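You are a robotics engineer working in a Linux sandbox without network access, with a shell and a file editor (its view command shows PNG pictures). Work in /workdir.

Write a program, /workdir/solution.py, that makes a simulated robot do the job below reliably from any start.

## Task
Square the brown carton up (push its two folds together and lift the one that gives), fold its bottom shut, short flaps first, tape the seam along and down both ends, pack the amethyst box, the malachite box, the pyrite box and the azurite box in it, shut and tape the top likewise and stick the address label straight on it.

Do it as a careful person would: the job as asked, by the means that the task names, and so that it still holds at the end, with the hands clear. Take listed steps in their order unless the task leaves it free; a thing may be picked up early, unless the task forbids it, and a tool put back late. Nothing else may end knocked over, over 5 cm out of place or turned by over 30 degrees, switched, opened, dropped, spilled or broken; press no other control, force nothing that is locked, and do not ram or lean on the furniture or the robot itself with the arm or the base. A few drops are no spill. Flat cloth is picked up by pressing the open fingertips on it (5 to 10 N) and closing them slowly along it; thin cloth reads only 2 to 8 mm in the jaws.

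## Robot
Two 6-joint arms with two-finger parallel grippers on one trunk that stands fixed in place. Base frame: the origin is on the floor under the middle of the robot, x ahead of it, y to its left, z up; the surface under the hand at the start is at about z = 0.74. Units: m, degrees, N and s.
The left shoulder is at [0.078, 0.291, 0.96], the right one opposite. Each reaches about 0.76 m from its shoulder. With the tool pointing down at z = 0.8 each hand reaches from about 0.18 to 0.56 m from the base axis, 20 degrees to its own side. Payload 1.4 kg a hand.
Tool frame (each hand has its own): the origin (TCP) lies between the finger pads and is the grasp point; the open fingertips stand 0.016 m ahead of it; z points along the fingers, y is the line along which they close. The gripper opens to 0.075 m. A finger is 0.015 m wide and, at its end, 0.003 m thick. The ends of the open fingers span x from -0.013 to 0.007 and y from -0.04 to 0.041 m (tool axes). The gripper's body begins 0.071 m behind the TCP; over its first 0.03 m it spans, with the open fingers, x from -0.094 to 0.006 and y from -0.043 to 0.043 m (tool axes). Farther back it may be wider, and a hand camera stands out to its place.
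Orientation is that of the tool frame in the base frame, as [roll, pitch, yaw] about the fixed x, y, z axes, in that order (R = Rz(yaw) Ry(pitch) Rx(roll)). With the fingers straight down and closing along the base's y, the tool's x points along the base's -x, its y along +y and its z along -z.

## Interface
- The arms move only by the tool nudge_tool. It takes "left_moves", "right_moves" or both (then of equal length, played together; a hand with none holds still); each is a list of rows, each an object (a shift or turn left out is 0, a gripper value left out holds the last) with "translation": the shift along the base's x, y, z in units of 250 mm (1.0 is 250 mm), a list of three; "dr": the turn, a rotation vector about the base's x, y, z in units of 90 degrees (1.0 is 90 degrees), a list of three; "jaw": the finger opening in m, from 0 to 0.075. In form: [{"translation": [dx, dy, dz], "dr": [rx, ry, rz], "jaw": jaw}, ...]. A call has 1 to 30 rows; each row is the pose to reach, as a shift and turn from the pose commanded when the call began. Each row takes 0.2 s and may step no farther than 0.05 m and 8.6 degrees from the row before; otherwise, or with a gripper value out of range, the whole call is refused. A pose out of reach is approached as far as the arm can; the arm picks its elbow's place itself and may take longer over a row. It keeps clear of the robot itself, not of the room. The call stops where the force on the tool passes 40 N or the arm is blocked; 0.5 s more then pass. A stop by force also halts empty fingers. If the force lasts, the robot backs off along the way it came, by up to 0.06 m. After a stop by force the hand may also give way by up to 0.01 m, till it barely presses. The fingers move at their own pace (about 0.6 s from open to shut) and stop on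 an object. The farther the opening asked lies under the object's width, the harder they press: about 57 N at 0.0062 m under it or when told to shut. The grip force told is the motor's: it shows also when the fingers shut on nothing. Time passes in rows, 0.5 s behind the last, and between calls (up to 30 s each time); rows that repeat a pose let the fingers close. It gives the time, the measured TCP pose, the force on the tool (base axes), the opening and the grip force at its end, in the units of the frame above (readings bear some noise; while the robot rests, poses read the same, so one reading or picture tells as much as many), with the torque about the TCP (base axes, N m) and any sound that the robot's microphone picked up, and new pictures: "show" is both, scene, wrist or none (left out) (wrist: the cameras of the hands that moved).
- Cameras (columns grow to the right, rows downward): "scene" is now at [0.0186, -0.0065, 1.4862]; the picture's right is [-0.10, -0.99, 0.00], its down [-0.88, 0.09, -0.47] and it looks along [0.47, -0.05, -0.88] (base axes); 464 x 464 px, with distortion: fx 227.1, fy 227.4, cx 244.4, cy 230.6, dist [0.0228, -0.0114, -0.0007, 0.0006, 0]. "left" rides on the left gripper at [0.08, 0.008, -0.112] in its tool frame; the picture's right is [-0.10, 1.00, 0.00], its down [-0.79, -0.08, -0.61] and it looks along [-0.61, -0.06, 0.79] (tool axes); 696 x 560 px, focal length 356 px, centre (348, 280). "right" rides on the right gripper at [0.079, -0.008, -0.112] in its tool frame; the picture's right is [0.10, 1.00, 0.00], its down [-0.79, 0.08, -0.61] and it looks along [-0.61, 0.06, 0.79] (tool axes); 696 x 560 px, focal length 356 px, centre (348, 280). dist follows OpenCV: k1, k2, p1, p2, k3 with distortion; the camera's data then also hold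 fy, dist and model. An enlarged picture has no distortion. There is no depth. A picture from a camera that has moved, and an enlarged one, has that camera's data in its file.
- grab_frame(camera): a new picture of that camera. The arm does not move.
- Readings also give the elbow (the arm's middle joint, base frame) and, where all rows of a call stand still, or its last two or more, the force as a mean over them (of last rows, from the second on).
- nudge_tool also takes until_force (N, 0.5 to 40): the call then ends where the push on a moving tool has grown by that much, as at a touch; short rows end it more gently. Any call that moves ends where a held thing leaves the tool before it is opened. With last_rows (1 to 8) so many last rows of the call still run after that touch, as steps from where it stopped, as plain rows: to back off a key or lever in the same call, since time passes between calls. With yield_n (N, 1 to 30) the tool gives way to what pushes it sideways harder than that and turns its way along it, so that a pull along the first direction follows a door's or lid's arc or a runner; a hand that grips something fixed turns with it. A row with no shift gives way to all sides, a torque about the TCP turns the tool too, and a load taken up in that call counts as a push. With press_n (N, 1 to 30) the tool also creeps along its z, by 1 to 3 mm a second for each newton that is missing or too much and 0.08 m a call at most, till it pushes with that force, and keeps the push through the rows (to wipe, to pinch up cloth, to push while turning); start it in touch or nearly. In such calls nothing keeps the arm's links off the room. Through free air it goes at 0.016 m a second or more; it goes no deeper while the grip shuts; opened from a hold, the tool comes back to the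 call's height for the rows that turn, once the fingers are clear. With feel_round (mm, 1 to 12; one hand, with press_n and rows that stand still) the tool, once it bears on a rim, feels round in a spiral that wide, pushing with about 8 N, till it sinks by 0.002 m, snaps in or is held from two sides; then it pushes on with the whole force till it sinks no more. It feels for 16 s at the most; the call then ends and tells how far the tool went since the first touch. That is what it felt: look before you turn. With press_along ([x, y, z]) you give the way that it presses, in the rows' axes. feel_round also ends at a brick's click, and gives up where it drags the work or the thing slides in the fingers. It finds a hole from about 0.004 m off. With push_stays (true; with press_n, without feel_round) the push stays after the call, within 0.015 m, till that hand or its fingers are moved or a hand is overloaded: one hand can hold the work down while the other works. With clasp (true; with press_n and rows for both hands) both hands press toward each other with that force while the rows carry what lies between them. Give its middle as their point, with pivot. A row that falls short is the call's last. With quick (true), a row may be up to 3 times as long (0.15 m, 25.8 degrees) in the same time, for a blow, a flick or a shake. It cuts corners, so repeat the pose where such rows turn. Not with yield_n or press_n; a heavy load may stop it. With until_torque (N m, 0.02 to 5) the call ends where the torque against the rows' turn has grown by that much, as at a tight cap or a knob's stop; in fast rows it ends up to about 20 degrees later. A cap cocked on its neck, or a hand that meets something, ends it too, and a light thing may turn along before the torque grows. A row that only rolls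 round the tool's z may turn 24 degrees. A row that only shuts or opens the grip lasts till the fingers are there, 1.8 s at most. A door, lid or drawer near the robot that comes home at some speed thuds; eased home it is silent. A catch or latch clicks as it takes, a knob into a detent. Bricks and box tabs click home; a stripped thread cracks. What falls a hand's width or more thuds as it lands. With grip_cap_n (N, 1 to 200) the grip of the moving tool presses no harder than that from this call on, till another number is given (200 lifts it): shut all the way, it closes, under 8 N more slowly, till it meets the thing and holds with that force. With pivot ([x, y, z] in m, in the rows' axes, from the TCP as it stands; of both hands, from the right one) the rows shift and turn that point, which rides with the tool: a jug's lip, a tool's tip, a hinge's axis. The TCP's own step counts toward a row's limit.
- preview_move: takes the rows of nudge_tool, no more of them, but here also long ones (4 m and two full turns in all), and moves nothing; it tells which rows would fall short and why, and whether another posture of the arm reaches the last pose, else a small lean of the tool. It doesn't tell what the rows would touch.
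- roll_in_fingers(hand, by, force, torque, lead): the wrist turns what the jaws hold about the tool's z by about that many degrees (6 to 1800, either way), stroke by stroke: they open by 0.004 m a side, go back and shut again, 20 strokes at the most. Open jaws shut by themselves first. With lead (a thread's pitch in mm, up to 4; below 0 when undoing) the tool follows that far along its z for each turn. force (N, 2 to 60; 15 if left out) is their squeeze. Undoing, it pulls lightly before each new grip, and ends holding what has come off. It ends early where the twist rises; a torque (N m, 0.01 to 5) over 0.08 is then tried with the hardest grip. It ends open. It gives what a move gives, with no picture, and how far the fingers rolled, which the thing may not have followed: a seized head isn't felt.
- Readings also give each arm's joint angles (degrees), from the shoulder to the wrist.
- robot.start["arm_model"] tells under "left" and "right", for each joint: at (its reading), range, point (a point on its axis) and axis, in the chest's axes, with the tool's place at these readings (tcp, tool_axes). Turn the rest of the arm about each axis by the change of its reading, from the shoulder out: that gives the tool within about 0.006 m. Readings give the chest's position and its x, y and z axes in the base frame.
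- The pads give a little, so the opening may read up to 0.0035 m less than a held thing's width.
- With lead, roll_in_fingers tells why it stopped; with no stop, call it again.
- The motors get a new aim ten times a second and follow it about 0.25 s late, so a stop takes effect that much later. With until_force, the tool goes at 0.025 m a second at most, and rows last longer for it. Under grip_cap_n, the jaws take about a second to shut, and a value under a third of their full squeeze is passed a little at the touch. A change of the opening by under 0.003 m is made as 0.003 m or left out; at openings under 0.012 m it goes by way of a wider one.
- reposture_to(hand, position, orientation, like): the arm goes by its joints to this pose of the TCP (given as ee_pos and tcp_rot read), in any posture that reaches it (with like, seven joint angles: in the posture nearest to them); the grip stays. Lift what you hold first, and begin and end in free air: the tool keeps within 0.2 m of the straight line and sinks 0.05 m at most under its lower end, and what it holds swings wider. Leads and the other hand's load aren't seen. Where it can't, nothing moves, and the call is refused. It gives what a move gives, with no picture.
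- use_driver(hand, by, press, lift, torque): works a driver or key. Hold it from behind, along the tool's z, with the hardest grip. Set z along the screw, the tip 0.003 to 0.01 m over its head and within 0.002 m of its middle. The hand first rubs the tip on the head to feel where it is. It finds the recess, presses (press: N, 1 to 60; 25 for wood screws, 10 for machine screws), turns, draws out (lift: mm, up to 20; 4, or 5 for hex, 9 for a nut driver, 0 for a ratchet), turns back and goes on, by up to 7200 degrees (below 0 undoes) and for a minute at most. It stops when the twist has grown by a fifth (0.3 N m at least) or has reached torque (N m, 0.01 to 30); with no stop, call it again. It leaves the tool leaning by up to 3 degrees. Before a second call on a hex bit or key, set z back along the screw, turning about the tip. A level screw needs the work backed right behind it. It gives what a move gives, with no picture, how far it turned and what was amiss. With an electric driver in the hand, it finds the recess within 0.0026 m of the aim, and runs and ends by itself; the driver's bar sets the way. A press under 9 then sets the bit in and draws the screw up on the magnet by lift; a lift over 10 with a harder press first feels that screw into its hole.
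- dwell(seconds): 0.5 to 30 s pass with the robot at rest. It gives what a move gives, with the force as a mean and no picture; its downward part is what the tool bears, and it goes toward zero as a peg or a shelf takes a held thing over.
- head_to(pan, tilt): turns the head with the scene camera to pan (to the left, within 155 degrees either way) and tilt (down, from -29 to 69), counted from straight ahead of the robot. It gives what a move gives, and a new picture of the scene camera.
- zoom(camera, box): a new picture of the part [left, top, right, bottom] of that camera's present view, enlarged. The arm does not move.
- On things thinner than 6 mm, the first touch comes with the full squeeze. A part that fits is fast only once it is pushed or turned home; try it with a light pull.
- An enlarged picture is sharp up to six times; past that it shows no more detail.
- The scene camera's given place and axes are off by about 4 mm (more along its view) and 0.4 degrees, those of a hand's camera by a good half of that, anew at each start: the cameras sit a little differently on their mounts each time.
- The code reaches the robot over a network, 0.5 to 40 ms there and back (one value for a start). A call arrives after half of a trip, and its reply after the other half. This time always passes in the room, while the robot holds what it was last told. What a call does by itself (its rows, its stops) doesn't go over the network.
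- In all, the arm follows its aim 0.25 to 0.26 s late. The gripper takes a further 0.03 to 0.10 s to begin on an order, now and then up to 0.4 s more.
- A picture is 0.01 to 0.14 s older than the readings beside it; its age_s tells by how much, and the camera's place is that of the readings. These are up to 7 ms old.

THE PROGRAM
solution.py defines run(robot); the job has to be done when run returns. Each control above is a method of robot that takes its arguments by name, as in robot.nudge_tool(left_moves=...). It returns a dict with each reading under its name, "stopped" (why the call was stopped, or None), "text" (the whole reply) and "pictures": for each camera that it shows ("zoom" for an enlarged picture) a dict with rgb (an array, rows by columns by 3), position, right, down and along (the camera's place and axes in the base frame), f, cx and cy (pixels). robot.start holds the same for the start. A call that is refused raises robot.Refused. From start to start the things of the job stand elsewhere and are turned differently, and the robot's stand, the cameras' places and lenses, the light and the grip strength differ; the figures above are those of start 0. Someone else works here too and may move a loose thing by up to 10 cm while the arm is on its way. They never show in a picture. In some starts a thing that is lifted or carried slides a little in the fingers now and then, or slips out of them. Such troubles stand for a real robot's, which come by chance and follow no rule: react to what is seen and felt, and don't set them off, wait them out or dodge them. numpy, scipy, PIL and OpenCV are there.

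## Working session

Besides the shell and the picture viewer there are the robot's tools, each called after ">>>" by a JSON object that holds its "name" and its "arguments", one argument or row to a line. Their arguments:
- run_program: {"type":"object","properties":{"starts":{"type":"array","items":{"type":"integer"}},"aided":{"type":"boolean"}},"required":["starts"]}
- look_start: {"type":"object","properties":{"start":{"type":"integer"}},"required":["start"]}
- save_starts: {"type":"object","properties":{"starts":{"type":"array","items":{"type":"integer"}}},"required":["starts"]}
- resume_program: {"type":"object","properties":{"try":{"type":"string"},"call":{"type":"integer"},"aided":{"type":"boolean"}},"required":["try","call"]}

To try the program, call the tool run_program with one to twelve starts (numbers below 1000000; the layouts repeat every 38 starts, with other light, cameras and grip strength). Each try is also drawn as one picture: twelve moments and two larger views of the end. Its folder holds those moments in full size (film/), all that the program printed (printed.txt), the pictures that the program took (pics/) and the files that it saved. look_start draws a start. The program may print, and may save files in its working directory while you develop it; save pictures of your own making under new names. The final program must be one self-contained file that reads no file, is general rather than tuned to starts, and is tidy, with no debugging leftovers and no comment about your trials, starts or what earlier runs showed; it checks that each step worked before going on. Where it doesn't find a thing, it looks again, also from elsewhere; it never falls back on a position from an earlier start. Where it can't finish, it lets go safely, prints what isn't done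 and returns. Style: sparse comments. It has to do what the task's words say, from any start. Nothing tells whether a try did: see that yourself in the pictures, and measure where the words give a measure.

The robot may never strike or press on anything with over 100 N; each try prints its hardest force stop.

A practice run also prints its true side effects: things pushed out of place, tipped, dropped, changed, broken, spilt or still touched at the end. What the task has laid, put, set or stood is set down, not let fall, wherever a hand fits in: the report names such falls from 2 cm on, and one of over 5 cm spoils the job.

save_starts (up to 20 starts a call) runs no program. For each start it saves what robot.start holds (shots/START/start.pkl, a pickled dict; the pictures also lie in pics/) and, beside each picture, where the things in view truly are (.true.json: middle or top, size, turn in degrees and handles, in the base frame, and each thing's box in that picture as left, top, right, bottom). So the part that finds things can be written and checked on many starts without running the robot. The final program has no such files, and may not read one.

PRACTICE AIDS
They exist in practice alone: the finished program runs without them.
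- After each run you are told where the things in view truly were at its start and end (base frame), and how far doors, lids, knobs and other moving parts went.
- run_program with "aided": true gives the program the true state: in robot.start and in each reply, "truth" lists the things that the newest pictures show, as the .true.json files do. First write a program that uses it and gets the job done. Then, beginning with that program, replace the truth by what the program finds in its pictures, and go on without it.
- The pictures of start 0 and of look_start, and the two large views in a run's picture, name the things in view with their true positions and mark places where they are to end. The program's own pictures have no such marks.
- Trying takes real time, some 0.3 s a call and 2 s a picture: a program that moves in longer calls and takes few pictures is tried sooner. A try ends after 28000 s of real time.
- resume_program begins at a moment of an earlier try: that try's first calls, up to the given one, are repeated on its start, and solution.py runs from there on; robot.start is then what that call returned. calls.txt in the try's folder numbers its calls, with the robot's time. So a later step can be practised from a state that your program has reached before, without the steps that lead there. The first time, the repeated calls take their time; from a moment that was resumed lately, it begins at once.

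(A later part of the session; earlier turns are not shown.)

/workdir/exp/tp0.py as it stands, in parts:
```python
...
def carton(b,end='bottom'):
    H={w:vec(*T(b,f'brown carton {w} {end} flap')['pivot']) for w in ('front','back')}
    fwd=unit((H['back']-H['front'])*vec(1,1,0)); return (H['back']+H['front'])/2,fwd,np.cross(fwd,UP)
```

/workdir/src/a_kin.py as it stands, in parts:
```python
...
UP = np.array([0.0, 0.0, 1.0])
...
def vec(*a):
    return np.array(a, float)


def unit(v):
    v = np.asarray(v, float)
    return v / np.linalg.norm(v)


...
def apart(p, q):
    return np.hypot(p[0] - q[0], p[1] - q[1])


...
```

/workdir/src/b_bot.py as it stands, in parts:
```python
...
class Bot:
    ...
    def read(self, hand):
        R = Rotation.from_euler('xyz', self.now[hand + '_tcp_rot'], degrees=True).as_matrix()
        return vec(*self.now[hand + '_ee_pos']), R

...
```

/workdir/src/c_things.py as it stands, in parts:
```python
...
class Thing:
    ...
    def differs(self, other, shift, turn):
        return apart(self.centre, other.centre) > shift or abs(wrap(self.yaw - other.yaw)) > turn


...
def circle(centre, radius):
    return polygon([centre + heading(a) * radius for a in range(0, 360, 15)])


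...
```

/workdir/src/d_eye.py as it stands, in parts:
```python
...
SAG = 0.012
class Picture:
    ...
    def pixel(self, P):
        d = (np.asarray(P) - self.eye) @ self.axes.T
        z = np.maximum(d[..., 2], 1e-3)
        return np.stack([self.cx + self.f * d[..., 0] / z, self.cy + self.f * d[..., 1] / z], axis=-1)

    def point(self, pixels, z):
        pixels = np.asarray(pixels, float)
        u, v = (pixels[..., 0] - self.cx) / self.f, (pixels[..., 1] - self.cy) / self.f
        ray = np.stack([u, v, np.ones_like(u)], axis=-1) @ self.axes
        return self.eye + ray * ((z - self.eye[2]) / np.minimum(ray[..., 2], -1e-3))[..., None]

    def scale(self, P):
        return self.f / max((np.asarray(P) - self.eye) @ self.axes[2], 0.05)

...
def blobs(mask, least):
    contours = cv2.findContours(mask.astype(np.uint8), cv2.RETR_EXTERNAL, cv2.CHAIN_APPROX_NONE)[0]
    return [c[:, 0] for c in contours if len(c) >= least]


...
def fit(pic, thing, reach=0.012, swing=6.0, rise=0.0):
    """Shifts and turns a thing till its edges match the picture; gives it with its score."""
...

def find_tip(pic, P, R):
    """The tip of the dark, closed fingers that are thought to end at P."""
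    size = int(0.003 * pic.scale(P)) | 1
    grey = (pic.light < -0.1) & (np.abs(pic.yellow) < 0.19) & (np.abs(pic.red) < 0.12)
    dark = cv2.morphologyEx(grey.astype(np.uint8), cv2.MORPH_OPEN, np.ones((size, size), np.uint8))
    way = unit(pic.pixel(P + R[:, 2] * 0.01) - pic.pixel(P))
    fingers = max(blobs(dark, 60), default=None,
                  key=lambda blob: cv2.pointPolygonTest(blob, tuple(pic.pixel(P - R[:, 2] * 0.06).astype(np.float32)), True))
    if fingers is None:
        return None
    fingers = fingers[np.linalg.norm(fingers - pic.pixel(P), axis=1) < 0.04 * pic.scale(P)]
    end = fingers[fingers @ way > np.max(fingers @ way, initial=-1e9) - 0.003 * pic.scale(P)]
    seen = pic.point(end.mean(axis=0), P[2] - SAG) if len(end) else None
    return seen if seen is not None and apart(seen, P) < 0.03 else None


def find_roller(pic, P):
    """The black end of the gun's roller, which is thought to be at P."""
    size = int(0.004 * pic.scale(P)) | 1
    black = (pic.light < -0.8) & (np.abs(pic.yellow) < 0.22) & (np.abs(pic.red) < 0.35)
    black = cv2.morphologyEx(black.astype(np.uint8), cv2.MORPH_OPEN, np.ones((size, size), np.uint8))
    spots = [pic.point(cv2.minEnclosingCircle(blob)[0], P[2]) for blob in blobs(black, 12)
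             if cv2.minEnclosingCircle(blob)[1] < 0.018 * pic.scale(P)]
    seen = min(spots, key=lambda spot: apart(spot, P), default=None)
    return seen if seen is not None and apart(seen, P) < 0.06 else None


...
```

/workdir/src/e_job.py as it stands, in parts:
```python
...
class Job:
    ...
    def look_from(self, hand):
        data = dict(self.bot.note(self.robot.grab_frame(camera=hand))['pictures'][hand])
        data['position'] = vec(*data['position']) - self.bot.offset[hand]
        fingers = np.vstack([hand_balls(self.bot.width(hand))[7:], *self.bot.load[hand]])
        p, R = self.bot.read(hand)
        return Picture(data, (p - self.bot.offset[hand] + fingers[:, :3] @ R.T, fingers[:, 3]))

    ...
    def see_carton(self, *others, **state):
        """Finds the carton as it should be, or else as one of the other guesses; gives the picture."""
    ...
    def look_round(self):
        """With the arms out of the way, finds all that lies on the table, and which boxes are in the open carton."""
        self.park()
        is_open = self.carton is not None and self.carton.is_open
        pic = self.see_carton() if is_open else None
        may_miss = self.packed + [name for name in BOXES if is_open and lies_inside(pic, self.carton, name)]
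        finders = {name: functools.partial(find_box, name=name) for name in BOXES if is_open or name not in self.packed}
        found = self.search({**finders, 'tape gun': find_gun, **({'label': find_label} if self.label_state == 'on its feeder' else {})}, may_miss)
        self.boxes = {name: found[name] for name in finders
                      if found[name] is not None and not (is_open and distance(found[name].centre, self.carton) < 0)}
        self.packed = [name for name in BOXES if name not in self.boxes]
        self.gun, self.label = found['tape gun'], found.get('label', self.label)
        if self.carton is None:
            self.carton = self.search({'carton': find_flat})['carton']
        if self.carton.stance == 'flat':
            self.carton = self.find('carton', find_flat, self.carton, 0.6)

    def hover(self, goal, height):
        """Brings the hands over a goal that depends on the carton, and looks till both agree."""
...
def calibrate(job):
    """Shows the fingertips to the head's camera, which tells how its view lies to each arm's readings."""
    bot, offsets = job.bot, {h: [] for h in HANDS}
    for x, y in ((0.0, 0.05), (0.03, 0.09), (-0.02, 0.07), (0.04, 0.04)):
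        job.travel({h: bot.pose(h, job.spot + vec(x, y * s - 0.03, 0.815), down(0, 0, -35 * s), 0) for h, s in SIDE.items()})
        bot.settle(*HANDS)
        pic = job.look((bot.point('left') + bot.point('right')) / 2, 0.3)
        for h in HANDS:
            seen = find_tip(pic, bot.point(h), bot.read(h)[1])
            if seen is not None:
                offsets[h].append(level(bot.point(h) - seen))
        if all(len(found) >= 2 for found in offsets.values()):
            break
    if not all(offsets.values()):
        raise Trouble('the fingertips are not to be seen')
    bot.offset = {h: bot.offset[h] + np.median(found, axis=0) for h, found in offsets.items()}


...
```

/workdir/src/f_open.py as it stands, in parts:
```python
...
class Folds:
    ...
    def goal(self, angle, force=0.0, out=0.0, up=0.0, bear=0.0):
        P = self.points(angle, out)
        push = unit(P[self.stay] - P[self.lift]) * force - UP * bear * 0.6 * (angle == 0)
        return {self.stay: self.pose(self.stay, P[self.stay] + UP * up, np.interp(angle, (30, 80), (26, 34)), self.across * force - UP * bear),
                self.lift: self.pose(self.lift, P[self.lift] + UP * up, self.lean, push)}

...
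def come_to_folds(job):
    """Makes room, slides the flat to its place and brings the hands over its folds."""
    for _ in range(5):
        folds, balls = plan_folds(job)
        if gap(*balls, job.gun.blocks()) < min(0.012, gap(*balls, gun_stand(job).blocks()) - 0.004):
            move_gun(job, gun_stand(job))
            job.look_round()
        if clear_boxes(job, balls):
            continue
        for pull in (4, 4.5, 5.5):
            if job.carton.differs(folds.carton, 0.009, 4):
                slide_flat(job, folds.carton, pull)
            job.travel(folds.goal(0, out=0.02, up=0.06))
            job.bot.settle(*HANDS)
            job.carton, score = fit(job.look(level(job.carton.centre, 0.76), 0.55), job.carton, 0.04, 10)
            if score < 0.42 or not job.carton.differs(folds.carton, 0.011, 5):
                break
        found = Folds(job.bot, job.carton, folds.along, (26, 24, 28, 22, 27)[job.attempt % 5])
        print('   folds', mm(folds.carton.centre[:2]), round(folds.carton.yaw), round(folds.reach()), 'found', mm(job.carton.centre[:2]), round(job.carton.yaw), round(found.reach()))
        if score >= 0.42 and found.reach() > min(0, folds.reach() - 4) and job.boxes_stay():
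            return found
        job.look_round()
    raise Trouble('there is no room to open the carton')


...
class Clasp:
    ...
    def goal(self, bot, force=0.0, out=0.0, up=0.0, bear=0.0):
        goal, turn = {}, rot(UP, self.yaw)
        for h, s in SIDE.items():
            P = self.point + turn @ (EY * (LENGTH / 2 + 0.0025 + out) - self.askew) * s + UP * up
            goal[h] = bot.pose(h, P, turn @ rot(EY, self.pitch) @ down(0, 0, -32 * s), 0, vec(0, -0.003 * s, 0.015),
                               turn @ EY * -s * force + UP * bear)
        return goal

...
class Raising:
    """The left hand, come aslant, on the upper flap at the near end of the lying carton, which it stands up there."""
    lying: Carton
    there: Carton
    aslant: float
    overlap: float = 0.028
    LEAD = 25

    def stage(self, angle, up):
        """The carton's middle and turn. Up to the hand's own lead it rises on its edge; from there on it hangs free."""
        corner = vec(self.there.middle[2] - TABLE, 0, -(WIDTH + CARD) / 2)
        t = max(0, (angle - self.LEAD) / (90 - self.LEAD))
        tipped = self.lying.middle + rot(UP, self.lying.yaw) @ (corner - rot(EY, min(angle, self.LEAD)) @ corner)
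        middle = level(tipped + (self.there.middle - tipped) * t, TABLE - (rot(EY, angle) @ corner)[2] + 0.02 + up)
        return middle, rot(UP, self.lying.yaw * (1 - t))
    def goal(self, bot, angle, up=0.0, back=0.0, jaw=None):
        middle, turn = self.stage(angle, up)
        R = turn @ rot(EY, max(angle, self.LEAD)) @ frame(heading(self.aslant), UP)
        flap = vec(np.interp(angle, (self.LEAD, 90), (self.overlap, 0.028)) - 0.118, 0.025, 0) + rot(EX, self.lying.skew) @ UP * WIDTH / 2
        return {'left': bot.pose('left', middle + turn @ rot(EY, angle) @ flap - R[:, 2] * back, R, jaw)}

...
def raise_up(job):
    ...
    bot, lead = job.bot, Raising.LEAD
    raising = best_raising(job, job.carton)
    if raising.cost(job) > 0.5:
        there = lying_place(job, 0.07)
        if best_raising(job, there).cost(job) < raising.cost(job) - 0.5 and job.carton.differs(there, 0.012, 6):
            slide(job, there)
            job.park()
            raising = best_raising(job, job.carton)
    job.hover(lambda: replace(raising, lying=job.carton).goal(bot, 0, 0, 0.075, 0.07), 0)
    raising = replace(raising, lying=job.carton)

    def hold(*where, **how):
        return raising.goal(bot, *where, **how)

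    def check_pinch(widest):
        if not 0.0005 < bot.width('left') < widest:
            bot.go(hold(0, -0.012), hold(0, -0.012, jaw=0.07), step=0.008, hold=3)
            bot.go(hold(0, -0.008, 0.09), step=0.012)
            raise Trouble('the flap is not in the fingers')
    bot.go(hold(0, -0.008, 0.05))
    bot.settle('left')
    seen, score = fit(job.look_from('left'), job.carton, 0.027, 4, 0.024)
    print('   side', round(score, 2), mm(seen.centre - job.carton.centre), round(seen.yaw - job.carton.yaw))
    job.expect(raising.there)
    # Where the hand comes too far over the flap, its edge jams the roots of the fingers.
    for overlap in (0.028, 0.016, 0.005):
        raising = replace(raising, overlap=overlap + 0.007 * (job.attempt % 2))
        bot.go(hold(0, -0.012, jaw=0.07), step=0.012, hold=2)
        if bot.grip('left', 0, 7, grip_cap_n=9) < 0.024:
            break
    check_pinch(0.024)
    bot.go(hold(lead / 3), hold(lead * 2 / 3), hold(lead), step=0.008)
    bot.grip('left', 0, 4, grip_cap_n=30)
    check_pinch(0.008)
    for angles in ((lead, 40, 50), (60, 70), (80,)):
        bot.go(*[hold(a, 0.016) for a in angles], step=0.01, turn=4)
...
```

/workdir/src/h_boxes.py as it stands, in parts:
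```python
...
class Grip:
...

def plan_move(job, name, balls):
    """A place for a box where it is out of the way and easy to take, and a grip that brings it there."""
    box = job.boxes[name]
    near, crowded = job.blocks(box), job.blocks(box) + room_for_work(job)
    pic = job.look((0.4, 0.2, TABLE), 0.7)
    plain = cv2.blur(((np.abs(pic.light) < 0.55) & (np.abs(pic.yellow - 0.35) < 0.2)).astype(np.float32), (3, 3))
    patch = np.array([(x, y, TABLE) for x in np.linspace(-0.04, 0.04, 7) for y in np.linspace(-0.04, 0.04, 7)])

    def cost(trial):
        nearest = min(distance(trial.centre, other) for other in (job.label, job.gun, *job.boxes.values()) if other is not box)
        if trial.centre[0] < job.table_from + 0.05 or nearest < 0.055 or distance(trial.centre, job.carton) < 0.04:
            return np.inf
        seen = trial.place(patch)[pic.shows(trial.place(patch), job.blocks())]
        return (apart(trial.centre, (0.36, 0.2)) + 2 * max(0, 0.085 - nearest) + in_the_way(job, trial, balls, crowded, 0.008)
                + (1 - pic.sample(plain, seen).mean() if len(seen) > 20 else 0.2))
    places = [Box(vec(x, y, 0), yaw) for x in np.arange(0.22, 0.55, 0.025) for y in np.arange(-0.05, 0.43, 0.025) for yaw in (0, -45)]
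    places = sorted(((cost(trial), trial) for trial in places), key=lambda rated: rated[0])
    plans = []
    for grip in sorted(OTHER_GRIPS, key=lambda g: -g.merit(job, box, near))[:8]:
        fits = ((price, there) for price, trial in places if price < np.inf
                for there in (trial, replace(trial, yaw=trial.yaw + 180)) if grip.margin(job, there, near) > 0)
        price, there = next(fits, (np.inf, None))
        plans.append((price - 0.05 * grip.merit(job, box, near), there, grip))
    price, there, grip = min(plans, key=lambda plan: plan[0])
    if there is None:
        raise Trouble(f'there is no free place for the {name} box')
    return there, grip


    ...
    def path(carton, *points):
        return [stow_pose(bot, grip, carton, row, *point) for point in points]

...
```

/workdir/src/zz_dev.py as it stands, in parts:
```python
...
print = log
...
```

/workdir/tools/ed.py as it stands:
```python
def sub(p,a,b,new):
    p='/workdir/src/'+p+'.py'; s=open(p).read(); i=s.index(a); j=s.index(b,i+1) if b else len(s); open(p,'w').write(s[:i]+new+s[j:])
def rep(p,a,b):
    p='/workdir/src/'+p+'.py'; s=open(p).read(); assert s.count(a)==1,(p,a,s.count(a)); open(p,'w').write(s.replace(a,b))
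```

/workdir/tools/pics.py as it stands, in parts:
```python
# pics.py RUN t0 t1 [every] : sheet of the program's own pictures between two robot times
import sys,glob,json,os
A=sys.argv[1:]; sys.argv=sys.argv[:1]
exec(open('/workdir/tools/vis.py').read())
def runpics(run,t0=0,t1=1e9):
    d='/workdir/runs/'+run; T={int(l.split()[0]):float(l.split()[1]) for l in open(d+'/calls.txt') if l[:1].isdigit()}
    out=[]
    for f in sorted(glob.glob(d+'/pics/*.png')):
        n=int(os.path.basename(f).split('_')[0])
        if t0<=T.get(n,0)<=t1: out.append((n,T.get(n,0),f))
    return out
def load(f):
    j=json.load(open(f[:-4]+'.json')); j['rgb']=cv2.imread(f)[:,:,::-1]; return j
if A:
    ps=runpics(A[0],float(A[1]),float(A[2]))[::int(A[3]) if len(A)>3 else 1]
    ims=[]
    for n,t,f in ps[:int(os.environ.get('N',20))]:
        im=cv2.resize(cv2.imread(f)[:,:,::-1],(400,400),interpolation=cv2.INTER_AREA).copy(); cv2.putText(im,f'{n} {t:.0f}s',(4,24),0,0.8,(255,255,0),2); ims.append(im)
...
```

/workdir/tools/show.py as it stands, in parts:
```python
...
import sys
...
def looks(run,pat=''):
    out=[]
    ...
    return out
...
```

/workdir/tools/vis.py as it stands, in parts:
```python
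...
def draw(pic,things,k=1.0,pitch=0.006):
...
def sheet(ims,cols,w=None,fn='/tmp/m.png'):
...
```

View /tmp/m.png

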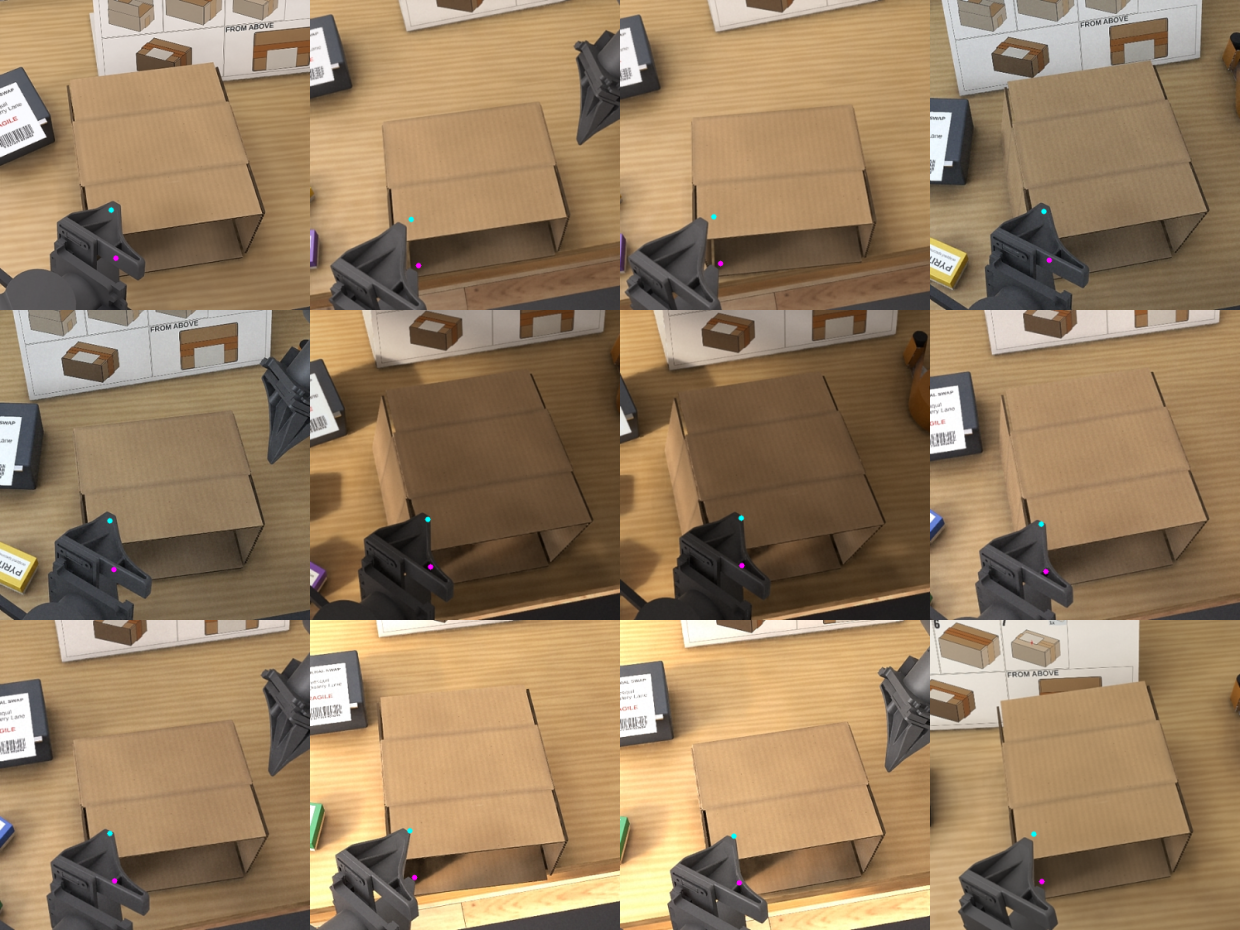

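```bash
cd /workdir; python3 - <<'E'
exec(open('tools/ed.py').read())
sub('d_eye','def find_tip(','def find_roller','''def find_tip(pic, P, pointing):
    """The tip of the dark finger that is thought to end at P."""
    size = int(0.003 * pic.scale(P)) | 1
    grey = (pic.light < -0.1) & (np.abs(pic.yellow) < 0.19) & (np.abs(pic.red) < 0.12)
    dark = cv2.morphologyEx(grey.astype(np.uint8), cv2.MORPH_OPEN, np.ones((size, size), np.uint8))
    way = unit(pic.pixel(P + pointing * 0.01) - pic.pixel(P))
    fingers = max(blobs(dark, 60), default=None,
                  key=lambda blob: cv2.pointPolygonTest(blob, tuple(pic.pixel(P - pointing * 0.06).astype(np.float32)), True))
    if fingers is None:
        return None
    fingers = fingers[np.linalg.norm(fingers - pic.pixel(P), axis=1) < 0.04 * pic.scale(P)]
    end = fingers[fingers @ way > np.max(fingers @ way, initial=-1e9) - 0.003 * pic.scale(P)]
    seen = pic.point(end.mean(axis=0), P[2]) if len(end) else None
    return seen if seen is not None and apart(seen, P) < 0.03 else None


''')
rep('e_job',"seen = find_tip(pic, bot.point(h), bot.read(h)[1])","seen = find_tip(pic, bot.point(h) - UP * SAG, bot.read(h)[1][:, 2])")
rep('e_job',"""            self.see_carton()
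            if not before.differs(self.carton, 0.02, 10):
                return
""","""            pic = self.see_carton()
            if not before.differs(self.carton, 0.02, 10):
                return pic
""")
rep('f_open',"""    seen, score = fit(job.look_from('left'), job.carton, 0.027, 4, 0.024)
    print('   side', round(score, 2), mm(seen.centre - job.carton.centre), round(seen.yaw - job.carton.yaw))
""","")
rep('f_open',"""    job.hover(lambda: replace(raising, lying=job.carton).goal(bot, 0, 0, 0.075, 0.07), 0)
    raising = replace(raising, lying=job.carton)
""","""    pic = job.hover(lambda: replace(raising, lying=job.carton).goal(bot, 0, 0, 0.075, 0.07), 0)
    finger = bot.point('left', vec(-0.003, 0.035, 0.016))
    seen = find_tip(pic, finger, bot.read('left')[1] @ vec(0, 0.6, 0.8))
    short = 0 if seen is None else np.clip((finger - seen) @ job.carton.ahead, -0.015, 0.015)
    print('   finger', seen is not None and mm(finger - seen))
    raising = replace(raising, lying=job.carton)
""")
rep('f_open',"""    for overlap in (0.028, 0.016, 0.005):
        raising = replace(raising, overlap=overlap + 0.007 * (job.attempt % 2))
""","""    for overlap in (0.03, 0.018, 0.007):
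        raising = replace(raising, overlap=overlap + short + 0.006 * (job.attempt % 2))
""")
rep('f_open',"    overlap: float = 0.028\n","    overlap: float = 0.03\n")
rep('f_open',"(self.overlap, 0.028))","(self.overlap, 0.03))")
E
cat > /tmp/a.py <<'E'
import sys; sys.argv=sys.argv[:1]
exec(open('/workdir/tools/show.py').read())
mm=lambda v:(np.array(v)*1000).round().astype(int)
ims=[]
import os
for r in sorted(os.listdir('runs')):
    if not re.match('(108|109|111|117|118)_',r) or not os.path.exists(f'runs/{r}/looks'): continue
    out=[]
    for d in looks(r,'hover<raise_up'):
        pic,c,now=d['pic'],d['things']['carton'],d['now']
        Rm=Rotation.from_euler('xyz',now['left_tcp_rot'],degrees=True).as_matrix(); p=vec(*now['left_ee_pos'])-d['offset']['left']
        P=p+Rm@vec(-0.003,0.035,0.016); s=find_tip(pic,P,Rm@vec(0,0.6,0.8))
        out.append(None if s is None else mm(P-s)[:2])
        im=draw(pic,[]); u,v=pic.pixel(P); cv2.circle(im,(int(u),int(v)),3,(0,255,255),-1)
        if s is not None: a,b=pic.pixel(s); cv2.circle(im,(int(a),int(b)),3,(255,0,0),-1)
        k=int(0.04*pic.scale(P)); ims.append(cv2.resize(cv2.getRectSubPix(im,(2*k,2*k),(float(u),float(v))),(110,110)))
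    w=[l.split(' w')[1][:2] for l in open(f'runs/{r}/moves.txt') if ' grip<raise_up' in l or ' grip<pinch<raise_up' in l]
    print(r,*out,w[:6])
sheet(ims[:66],11)
E
python3 /tmp/a.py
```

```text
108_start13 [ 5 -3] [ 5 -3] ['12', '3 ', '10', '3 ']
108_start16 [-2  1] ['13', '3 ']
108_start19 [ 1 -9] [ 4 -7] ['7 ', '3 ', '10', '3 ']
108_start23 [-7 -4] [-7 -3] ['9 ', '3 ', '11', '3 ']
108_start27 [1 0] ['5 ', '3 ']
108_start28 [-2  2] [-1  2] ['6 ', '3 ', '6 ', '3 ']
108_start31 [ 1 -1] [ 2 -1] ['10', '3 ', '12', '3 ']
108_start32 [ 2 -3] [ 2 -3] ['7 ', '3 ', '8 ', '3 ']
108_start35 [-7  2] [-8  1] ['12', '3 ', '8 ', '3 ']
108_start36 [-3  4] [-1  3] ['6 ', '3 ', '5 ', '3 ']
108_start37 [-6  4] [-8  3] [-9  1] ['10', '3 ', '10', '3 ']
108_start9 [-3 -2] ['10', '3 ']
109_start44 [-7  2] [-7  2] ['9 ', '3 ', '5 ', '3 ']
109_start47 [-4 -2] [-4 -2] [-4 -1] ['9 ', '3 ', '9 ', '3 ']
109_start49 [-2  0] [-2 -1] ['10', '3 ', '11', '3 ']
109_start53 [-1 -5] [ 2 -4] ['9 ', '3 ', '4 ', '3 ']
109_start55 [ 6 -6] [ 7 -6] ['6 ', '3 ', '5 ', '3 ']
109_start56 [-6 -6] ['12', '3 ']
109_start60 [-3  2] [-5  1] ['12', '3 ', '9 ', '3 ']
109_start62 [-4  6] ['34', '33']
109_start64 [ -4 -12] ['3 ', '3 ']
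109_start65 [-2 -4] [-1 -6] ['7 ', '3 ', '4 ', '3 ']
109_start68 [-2 -8] [  2 -10] ['7 ', '3 ', '7 ', '3 ']
109_start72 [ 0 -1] ['33', '3 ']
111_start100 [-5  6] [-6  6] [-5  7] [-6  6] [-5  6] [-6  5] [-5  6] [-6  6] ['35', '35', '35', '35', '35', '34']
111_start102 [ -3 -12] [  2 -12] ['3 ', '3 ', '3 ', '3 ']
111_start120 []
111_start126 [-3 -6] [-3 -8] ['9 ', '3 ', '12', '3 ']
111_start143 []
117_start100 [-6  6] ['35', '13', '3 ']
118_start102 [  4 -11] [  2 -12] ['0 ', '3 ', '3 ']
```

View /tmp/m.png

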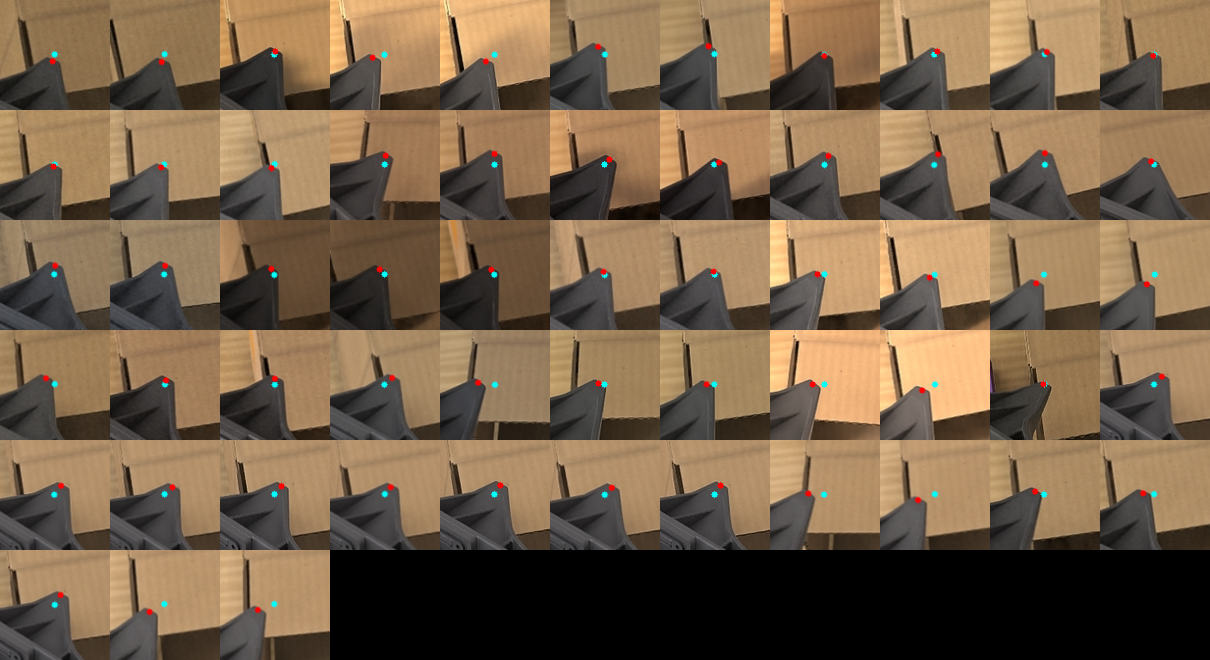

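```bash
cd /workdir; python3 - <<'E'
exec(open('tools/ed.py').read())
sub('f_open',"    finger = bot.point('left'","    raising = replace(raising, lying=job.carton)\n","""    finger, R = bot.point('left', vec(-0.003, 0.035, 0.016)), bot.read('left')[1]
    seen = find_tip(pic, finger, R @ vec(0, 0.6, 0.8))
    short = 0 if seen is None else np.clip((finger - seen) @ R[:, 2], -0.012, 0.012)
    print('   finger', seen is not None and mm(finger - seen), round(short, 3))
""")
rep('f_open',"(0.03, 0.018, 0.007)","(0.031, 0.019, 0.008)")
E
grep -vE " see " runs/111_start120/log.txt | cut -c1-200 | head -70
```

```text
== 0 survey t=0.0
  cam [0 -1] flat [325 -187] 8 False spot [370 -110] edge 0.15 gun [449 -497] -12
== 1 calibrate t=5.8
  offsets [3 -10 0] [-2 -1 0]
== 2 square_up t=16.7
   lies flat [449 -497] -12 
   gun 0.78 [-4 -17 9] -1
   take amethyst Grip(hand='left', turn=90, lean=-15, side=0, depth=0.014) [-5 2 -1] 0.42 [-1 0 0]
   lies flat [445 -482] 45 G[447 -490 769]y43t0
   gun 0.75 [11 -11 -4] -2
   folds [330 -230] 0 11 found [331 -229] -4 -2
   take azurite Grip(hand='left', turn=0, lean=0, side=-20, depth=0.01) [3 14 -4] 0.78 [-0 2 1]
   take pyrite Grip(hand='left', turn=180, lean=0, side=0, depth=0.014) [-12 -5 -3] 0.8 [-1 0 -2]
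   take amethyst Grip(hand='left', turn=0, lean=0, side=0, depth=0.014) [4 9 -7] 0.79 [-2 -1 4]
   !! reach travel<travel<slide_flat<come_to_folds<push_open left -4 [23. 85. 14. 51. 74. 32.]
   !! reach settle<slide_flat<come_to_folds<push_open<square left -4 [23. 85. 14. 51. 74. 32.]
   !! reach slide_flat<come_to_folds<push_open<square_up left -4 [23. 88. 14. 48. 74. 32.]
   !! reach slide_flat<come_to_folds<push_open<square_up left -4 [23. 90. 15. 55. 74. 31.]
   folds [370 -30] 0 20 found [403 -20] 4 4
   lies flat [433 -493] 45 G[435 -501 769]y43t0
   gun 0.79 [6 -13 -2] -1
   take azurite Grip(hand='left', turn=90, lean=0, side=0, depth=0.014) [-3 16 -6] 0.81 [0 0 1]
  TROUBLE: there is no room to open the carton
   lies flat [436 -493] 44 G[439 -502 769]y43t0
   gun 0.73 [14 -9 -6] -2
   take malachite Grip(hand='left', turn=0, lean=0, side=0, depth=0.014) [1 -1 -11] 0.37 [1 2 1]
   !! reach take_box<clear_boxes<come_to_folds<push_open<squ left -7 [ 35.  16. 146.  17.  90.  13.]
   !! reach settle<take_box<clear_boxes<come_to_folds<push_o left -7 [ 35.  16. 146.  17.  90.  13.]
   !! reach grip<take_box<clear_boxes<come_to_folds<push_ope left -7 [ 35.  16. 146.  17.  90.  13.]
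  TROUBLE: the malachite box is not in the fingers
   !! reach draw_back<try_to<let_go_safely<recover left -2 [ 35.  15. 146.  19.  90.  13.]
   lies flat [431 -497] 46 G[433 -504 769]y44t0
   gun 0.75 [10 -9 -4] -1
   !! reach slide_flat<come_to_folds<push_open<square_up left -22 [68. 58. 78. 25. 79. 70.]
   !! reach slide_flat<come_to_folds<push_open<square_up left -22 [68. 58. 78. 25. 79. 70.]
  TROUBLE: a move fell short: row 1 (row 1: the arm would meet the robot's body; short by 0.008 m and 1.0 degrees)
   lies flat [434 -495] 46 G[436 -504 769]y44t0
   gun 0.73 [12 -10 -6] -2
   take malachite Grip(hand='left', turn=0, lean=0, side=0, depth=0.014) [0 -0 -9] 0.42 [-2 2 3]
   !! reach take_box<clear_boxes<come_to_folds<push_open<squ left -5 [ 35.  16. 146.  18.  90.  13.]
   !! reach settle<take_box<clear_boxes<come_to_folds<push_o left -5 [ 35.  16. 146.  18.  90.  13.]
   !! reach grip<take_box<clear_boxes<come_to_folds<push_ope left -5 [ 35.  16. 146.  18.  90.  13.]
  TROUBLE: the malachite box is not in the fingers
   lies flat [432 -496] 46 G[434 -504 769]y45t0
   gun 0.68 [19 -4 -9] -3
   !! reach slide_flat<come_to_folds<push_open<square_up left -23 [69. 59. 76. 25. 79. 70.]
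   !! reach slide_flat<come_to_folds<push_open<square_up left -23 [69. 59. 76. 25. 79. 70.]
  TROUBLE: a move fell short: row 1 (row 1: the arm would meet the robot's body; short by 0.007 m and 1.0 degrees)
   take azurite Grip(hand='left', turn=0, lean=0, side=0, depth=0.014) [5 9 -7] 0.75 [-1 -1 -0]
   lies flat [424 -499] 46 G[426 -507 769]y44t0
   gun 0.73 [12 -9 -6] -2
   !! reach slide_flat<come_to_folds<push_open<square_up left -22 [68. 58. 77. 25. 79. 70.]
   !! reach slide_flat<come_to_folds<push_open<square_up left -22 [68. 58. 77. 25. 79. 70.]
  TROUBLE: a move fell short: row 1 (row 1: the arm would meet the robot's body; short by 0.007 m and 1.0 degrees)
   lies flat [432 -498] 46 G[434 -507 769]y44t0
   gun 0.74 [10 -10 -5] -2
   take malachite Grip(hand='left', turn=0, lean=0, side=0, depth=0.014) [1 -1 -11] 0.37 [1 -0 -1]
   !! reach take_box<clear_boxes<come_to_folds<push_open<squ left -7 [ 35.  16. 146.  17.  90.  12.]
   !! reach settle<take_box<clear_boxes<come_to_folds<push_o left -7 [ 35.  16. 146.  17.  90.  12.]
   !! reach grip<take_box<clear_boxes<come_to_folds<push_ope left -7 [ 35.  16. 146.  17.  90.  12.]
  TROUBLE: the malachite box is not in the fingers
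   !! reach draw_back<try_to<let_go_safely<recover left -2 [ 35.  15. 146.  19.  91.  12.]
   lies flat [431 -499] 45 G[433 -507 769]y43t0
   gun 0.79 [5 -13 -2] -1
   !! reach slide_flat<come_to_folds<push_open<square_up left -24 [69. 59. 75. 26. 80. 70.]
   !! reach slide_flat<come_to_folds<push_open<square_up left -24 [69. 59. 75. 26. 80. 70.]
   !! reach slide_flat<come_to_folds<push_open<square_up left -24 [69. 59. 75. 26. 80. 70.]
  TROUBLE: a move fell short: row 1 (row 1: the arm would meet the robot's body; short by 0.007 m and 1.0 degrees)
FAILED Trouble('gave up')
C[254 -290 746] W2 B0/-0/0/0 T?/-0/?/0
```

```bash
cd /workdir; cat runs/110_start120/printed.txt | cut -c1-200; tail -3 runs/110_start120/calls.txt;  C=4 W=300 N=8 python3 tools/pics.py 110_start120 0 14
```

```text
square the carton up: a move ended early: stopped in row 5 (left hand): the held thing left the tool; the commanded pose is now the measured one
fold the short flaps (top): a short flap is not down
fold the short flaps (top): a short flap is not down
fold the short flaps (top): a short flap is not down
fold the short flaps (top): a short flap is not down
fold the short flaps (top): a short flap is not down
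fold the short flaps (top): a short flap is not down
fold the short flaps (top): a short flap is not down
fold the short flaps (top): a short flap is not down
Not done: fold the short flaps (top); fold the long flaps (top); tape one end (top); turn the carton round (top); tape the other end (top); stick the label on; put the tape gun back
653 1221.6 s nudge_tool
654 1222.4 s nudge_tool
655 1223.1 s nudge_tool
22
```

View /tmp/m.png

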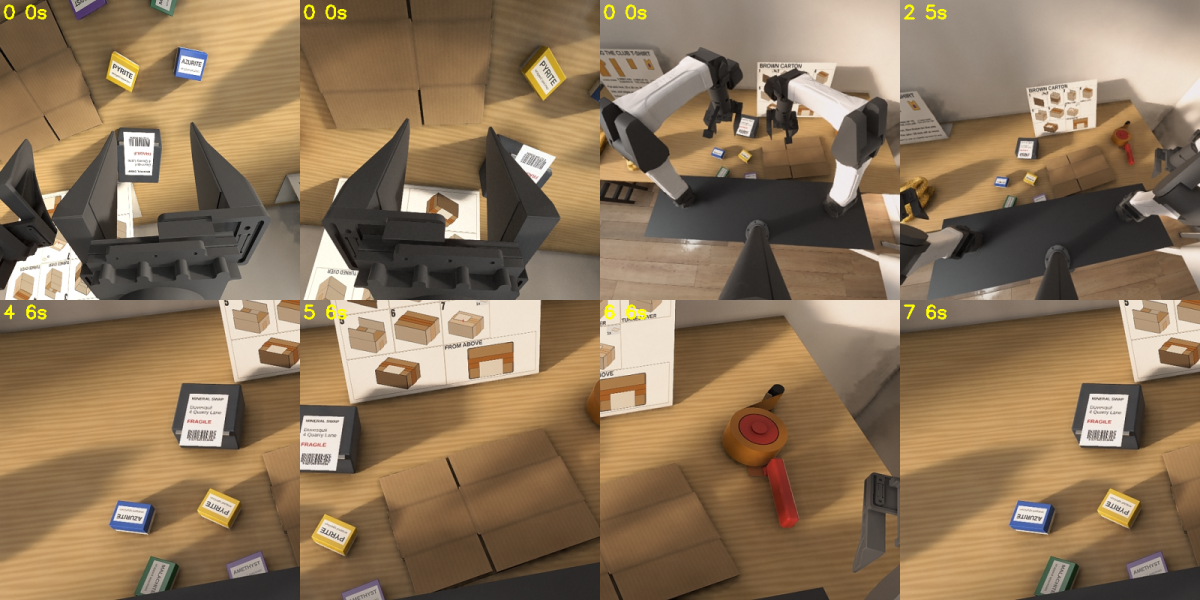

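```bash
cd /workdir; cat > /tmp/a.py <<'E'
import sys; sys.argv=sys.argv[:1]
exec(open('/workdir/tools/show.py').read())
L=[d for d in looks('111_start120','scene') if float(d['f'][:7])<330]
sel=[d for d in L if d['who'].startswith('come_to_folds') or d['who'].startswith('plan_move') or d['who'].startswith('find<look_round') or d['who'].startswith('boxes_stay')]
print([(d['f'][:7],d['who'][:10]) for d in sel])
ims=[]
for d in sel[:20]:
    im=cv2.resize(draw(d['pic'],d['things'].values()),(400,400)); cv2.putText(im,d['f'][2:5]+d['who'][:8],(4,24),0,0.8,(255,255,0),2); ims.append(im)
sheet(ims,5,260)
E
python3 /tmp/a.py; grep -E "slide_flat|come_to_folds" runs/111_start120/moves.txt | cut -c1-130 | head -40
```

```text
[('00005.8', 'find<look_'), ('00056.0', 'find<look_'), ('00057.7', 'plan_move<'), ('00088.3', 'find<look_'), ('00124.6', 'find<look_'), ('00142.4', 'come_to_fo'), ('00147.4', 'find<look_'), ('00148.8', 'find<look_'), ('00161.4', 'plan_move<'), ('00189.3', 'plan_move<'), ('00220.0', 'plan_move<'), ('00247.3', 'find<look_'), ('00248.6', 'find<look_'), ('00282.4', 'come_to_fo'), ('00285.7', 'find<look_'), ('00320.9', 'find<look_'), ('00322.5', 'find<look_'), ('00324.2', 'plan_move<')]
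47 put_gun<move_gun<come_to_folds r[408 -556 764] e[3 -2 7] w22  G[447 -489 770]y43t1 C[324 -189 746] y-81 t0 W2 B0/?/0/? T0/?/0/0
50 put_gun<move_gun<come_to_folds r[402 -551 812] e[-3 3 -5] w60  G[447 -490 769]y43t0 C[324 -189 746] y-81 t0 W2 B0/?/0/? T0/?/0/
119 put_gun<move_gun<come_to_folds r[409 -556 754] e[3 -2 -2] w22  G[435 -500 771]y43t1 C[324 -189 746] y-81 t0 W? B?/-0/?/0 T?/-0
122 put_gun<move_gun<come_to_folds r[404 -551 811] e[-1 4 -5] w60  G[435 -501 769]y43t0 C[324 -189 746] y-81 t0 W? B?/-0/?/0 T?/-0
132 travel<travel<slide_flat<come_ l[285 -111 783] e[-1 -4 -1] w54 r[315 -276 783] e[4 -0 -1] w0   C[324 -189 746] y-81 t0 W2 B0/-
133 settle<slide_flat<come_to_fold l[284 -105 781] e[-2 2 -4] w39 r[310 -276 782] e[-1 -0 -3] w0   C[324 -189 746] y-81 t0 W2 B0/-
135 slide_flat<come_to_folds<push_ l[284 -101 762] e[0 -6 24] w6 r[312 -276 752] e[-3 4 5] w0   C[324 -190 746] y-81 t0 W2 B0/-0/0
138 slide_flat<come_to_folds<push_ l[314 -149 765] e[-2 5 15] w0 r[299 -324 752] e[-8 11 7] w0   C[332 -233 746] y-94 t0 W2 B0/-0/
140 slide_flat<come_to_folds<push_ l[304 -138 791] e[1 6 -4] w0 r[299 -315 791] e[-4 0 -3] w0   C[330 -232 746] y-94 t0 W2 B0/-0/0
142 travel<travel<come_to_folds<pu l[295 -28 800] e[0 4 -4] w0 r[291 -432 801] e[-4 2 -5] w12   C[330 -232 746] y-94 t0 W2 B0/-0/0
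142 settle<come_to_folds<push_open l[295 -29 803] e[-0 3 -1] w0 r[295 -434 805] e[-0 0 -1] w12   C[330 -232 746] y-94 t0 W2 B0/-0/
266 travel<travel<slide_flat<come_ l[610 17 770] e[2 12 -6] w0 r[553 -57 790] e[5 -1 5] w0   C[374 -235 746] W2 B0/?/0/? T0/-0/0/0
266 settle<slide_flat<come_to_fold l[606 3 774] e[-2 -1 -1] w0 r[547 -57 782] e[-1 -1 -4] w0   C[374 -235 746] W2 B0/?/0/? T0/-0/0
269 slide_flat<come_to_folds<push_ l[607 -1 760] e[12 -15 36] w0 r[543 -59 749] e[8 6 14] w0   C[374 -235 746] W2 B0/?/0/? T0/-0/0
278 slide_flat<come_to_folds<push_ l[369 13 777] e[59 -60 34] w0 r[309 -130 744] e[2 2 -0] w0   C[254 -283 746] W2 B0/?/0/? T0/-0/
278 slide_flat<come_to_folds<push_ l[369 13 777] e[59 -60 34] w0 r[309 -130 744] e[2 2 -0] w0   C[254 -283 746] W2 B0/?/0/? T0/-0/
280 slide_flat<come_to_folds<push_ l[349 30 802] e[6 -24 6] w0 r[337 -117 789] e[-6 -2 -6] w0   C[254 -283 746] W2 B0/?/0/? T0/-0/
282 travel<travel<come_to_folds<pu r[366 -229 801] e[-4 0 -2] w0 l[380 139 826] e[9 -33 19] w12   C[254 -283 746] W2 B?/-0/?/0 T0/
282 settle<come_to_folds<push_open r[371 -229 804] e[1 -0 1] w0   C[254 -283 746] W2 B?/-0/?/0 T0/-0/-0/0 
316 put_gun<move_gun<come_to_folds r[408 -560 758] e[3 -6 1] w22  G[438 -502 770]y43t1 C[254 -283 746] W2 B?/-0/0/0 T?/-0/-0/0 
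318 put_gun<move_gun<come_to_folds r[405 -559 811] e[-0 -4 -5] w60  G[439 -502 769]y43t0 C[254 -283 746] W2 B?/-0/0/0 T?/-0/-0/0 
389 put_gun<move_gun<come_to_folds r[411 -557 755] e[6 -2 -2] w22  G[434 -503 772]y44t1 C[254 -283 746] W2 B?/-0/0/0 T?/-0/-0/0 
392 put_gun<move_gun<come_to_folds r[408 -554 811] e[4 1 -6] w60  G[433 -504 769]y44t0 C[254 -283 746] W2 B?/-0/0/0 T?/-0/-0/0 
458 put_gun<move_gun<come_to_folds r[410 -556 757] e[5 -2 1] w22  G[435 -501 772]y44t1 C[254 -283 746] W2 B?/-0/0/0 T?/-0/-0/0 
460 put_gun<move_gun<come_to_folds r[405 -552 814] e[0 2 -3] w60  G[436 -504 769]y44t0 C[254 -283 746] W2 B?/-0/0/0 T?/-0/-0/0 
473 travel<travel<slide_flat<come_ l[187 -221 790] e[2 1 5] w0 r[283 -368 786] e[5 -3 1] w0   C[254 -283 746] W2 B0/-0/0/0 T0/-0/-
473 travel<travel<slide_flat<come_ l[187 -221 790] e[2 1 5] w0 r[283 -368 786] e[5 -3 1] w0   C[254 -283 746] W2 B0/-0/0/0 T0/-0/-
474 settle<slide_flat<come_to_fold l[183 -223 783] e[-1 -1 -1] w0 r[278 -365 782] e[-1 0 -2] w0   C[254 -283 746] W2 B0/-0/0/0 T0/
476 slide_flat<come_to_folds<push_ l[183 -226 769] e[0 0 0] w0 r[278 -364 753] e[-4 4 3] w0   C[254 -285 746] W2 B0/-0/0/0 T0/-0/0
476 slide_flat<come_to_folds<push_ l[183 -226 769] e[0 0 0] w0 r[278 -364 753] e[-4 4 3] w0   C[254 -285 746] W2 B0/-0/0/0 T0/-0/0
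522 put_gun<move_gun<come_to_folds r[408 -555 755] e[3 -0 -2] w22  G[433 -501 772]y44t1 C[254 -285 746] W2 B?/-0/0/0 T?/-0/0/0 
525 put_gun<move_gun<come_to_folds r[406 -553 809] e[1 2 -8] w60  G[434 -504 769]y45t0 C[254 -285 746] W2 B?/-0/0/0 T?/-0/0/0 
589 put_gun<move_gun<come_to_folds r[405 -555 756] e[-0 -1 -1] w22  G[425 -505 772]y43t1 C[254 -285 746] W2 B?/-0/0/0 T?/-0/0/0 
592 put_gun<move_gun<come_to_folds r[406 -554 813] e[1 1 -4] w60  G[426 -507 769]y44t0 C[254 -285 746] W2 B?/-0/0/0 T?/-0/0/0 
603 travel<travel<slide_flat<come_ l[187 -228 788] e[2 1 3] w0 r[283 -371 784] e[2 -1 0] w0   C[254 -285 746] W2 B0/-0/0/0 T0/-0/0
603 travel<travel<slide_flat<come_ l[187 -228 788] e[2 1 3] w0 r[283 -371 784] e[2 -1 0] w0   C[254 -285 746] W2 B0/-0/0/0 T0/-0/0
604 settle<slide_flat<come_to_fold l[187 -231 789] e[3 -2 4] w0   C[254 -285 746] W2 B0/-0/0/0 T0/-0/0/? 
606 slide_flat<come_to_folds<push_ l[184 -232 769] e[0 0 0] w0 r[284 -372 753] e[0 1 3] w0   C[254 -286 746] W2 B0/-0/0/0 T0/-0/0/
606 slide_flat<come_to_folds<push_ l[184 -232 769] e[0 0 0] w0 r[284 -372 753] e[0 1 3] w0   C[254 -286 746] W2 B0/-0/0/0 T0/-0/0/
694 put_gun<move_gun<come_to_folds r[407 -560 756] e[2 -6 -1] w22  G[433 -505 773]y44t1 C[254 -286 746] W2 B?/-0/0/0 T?/-0/0/0 
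```

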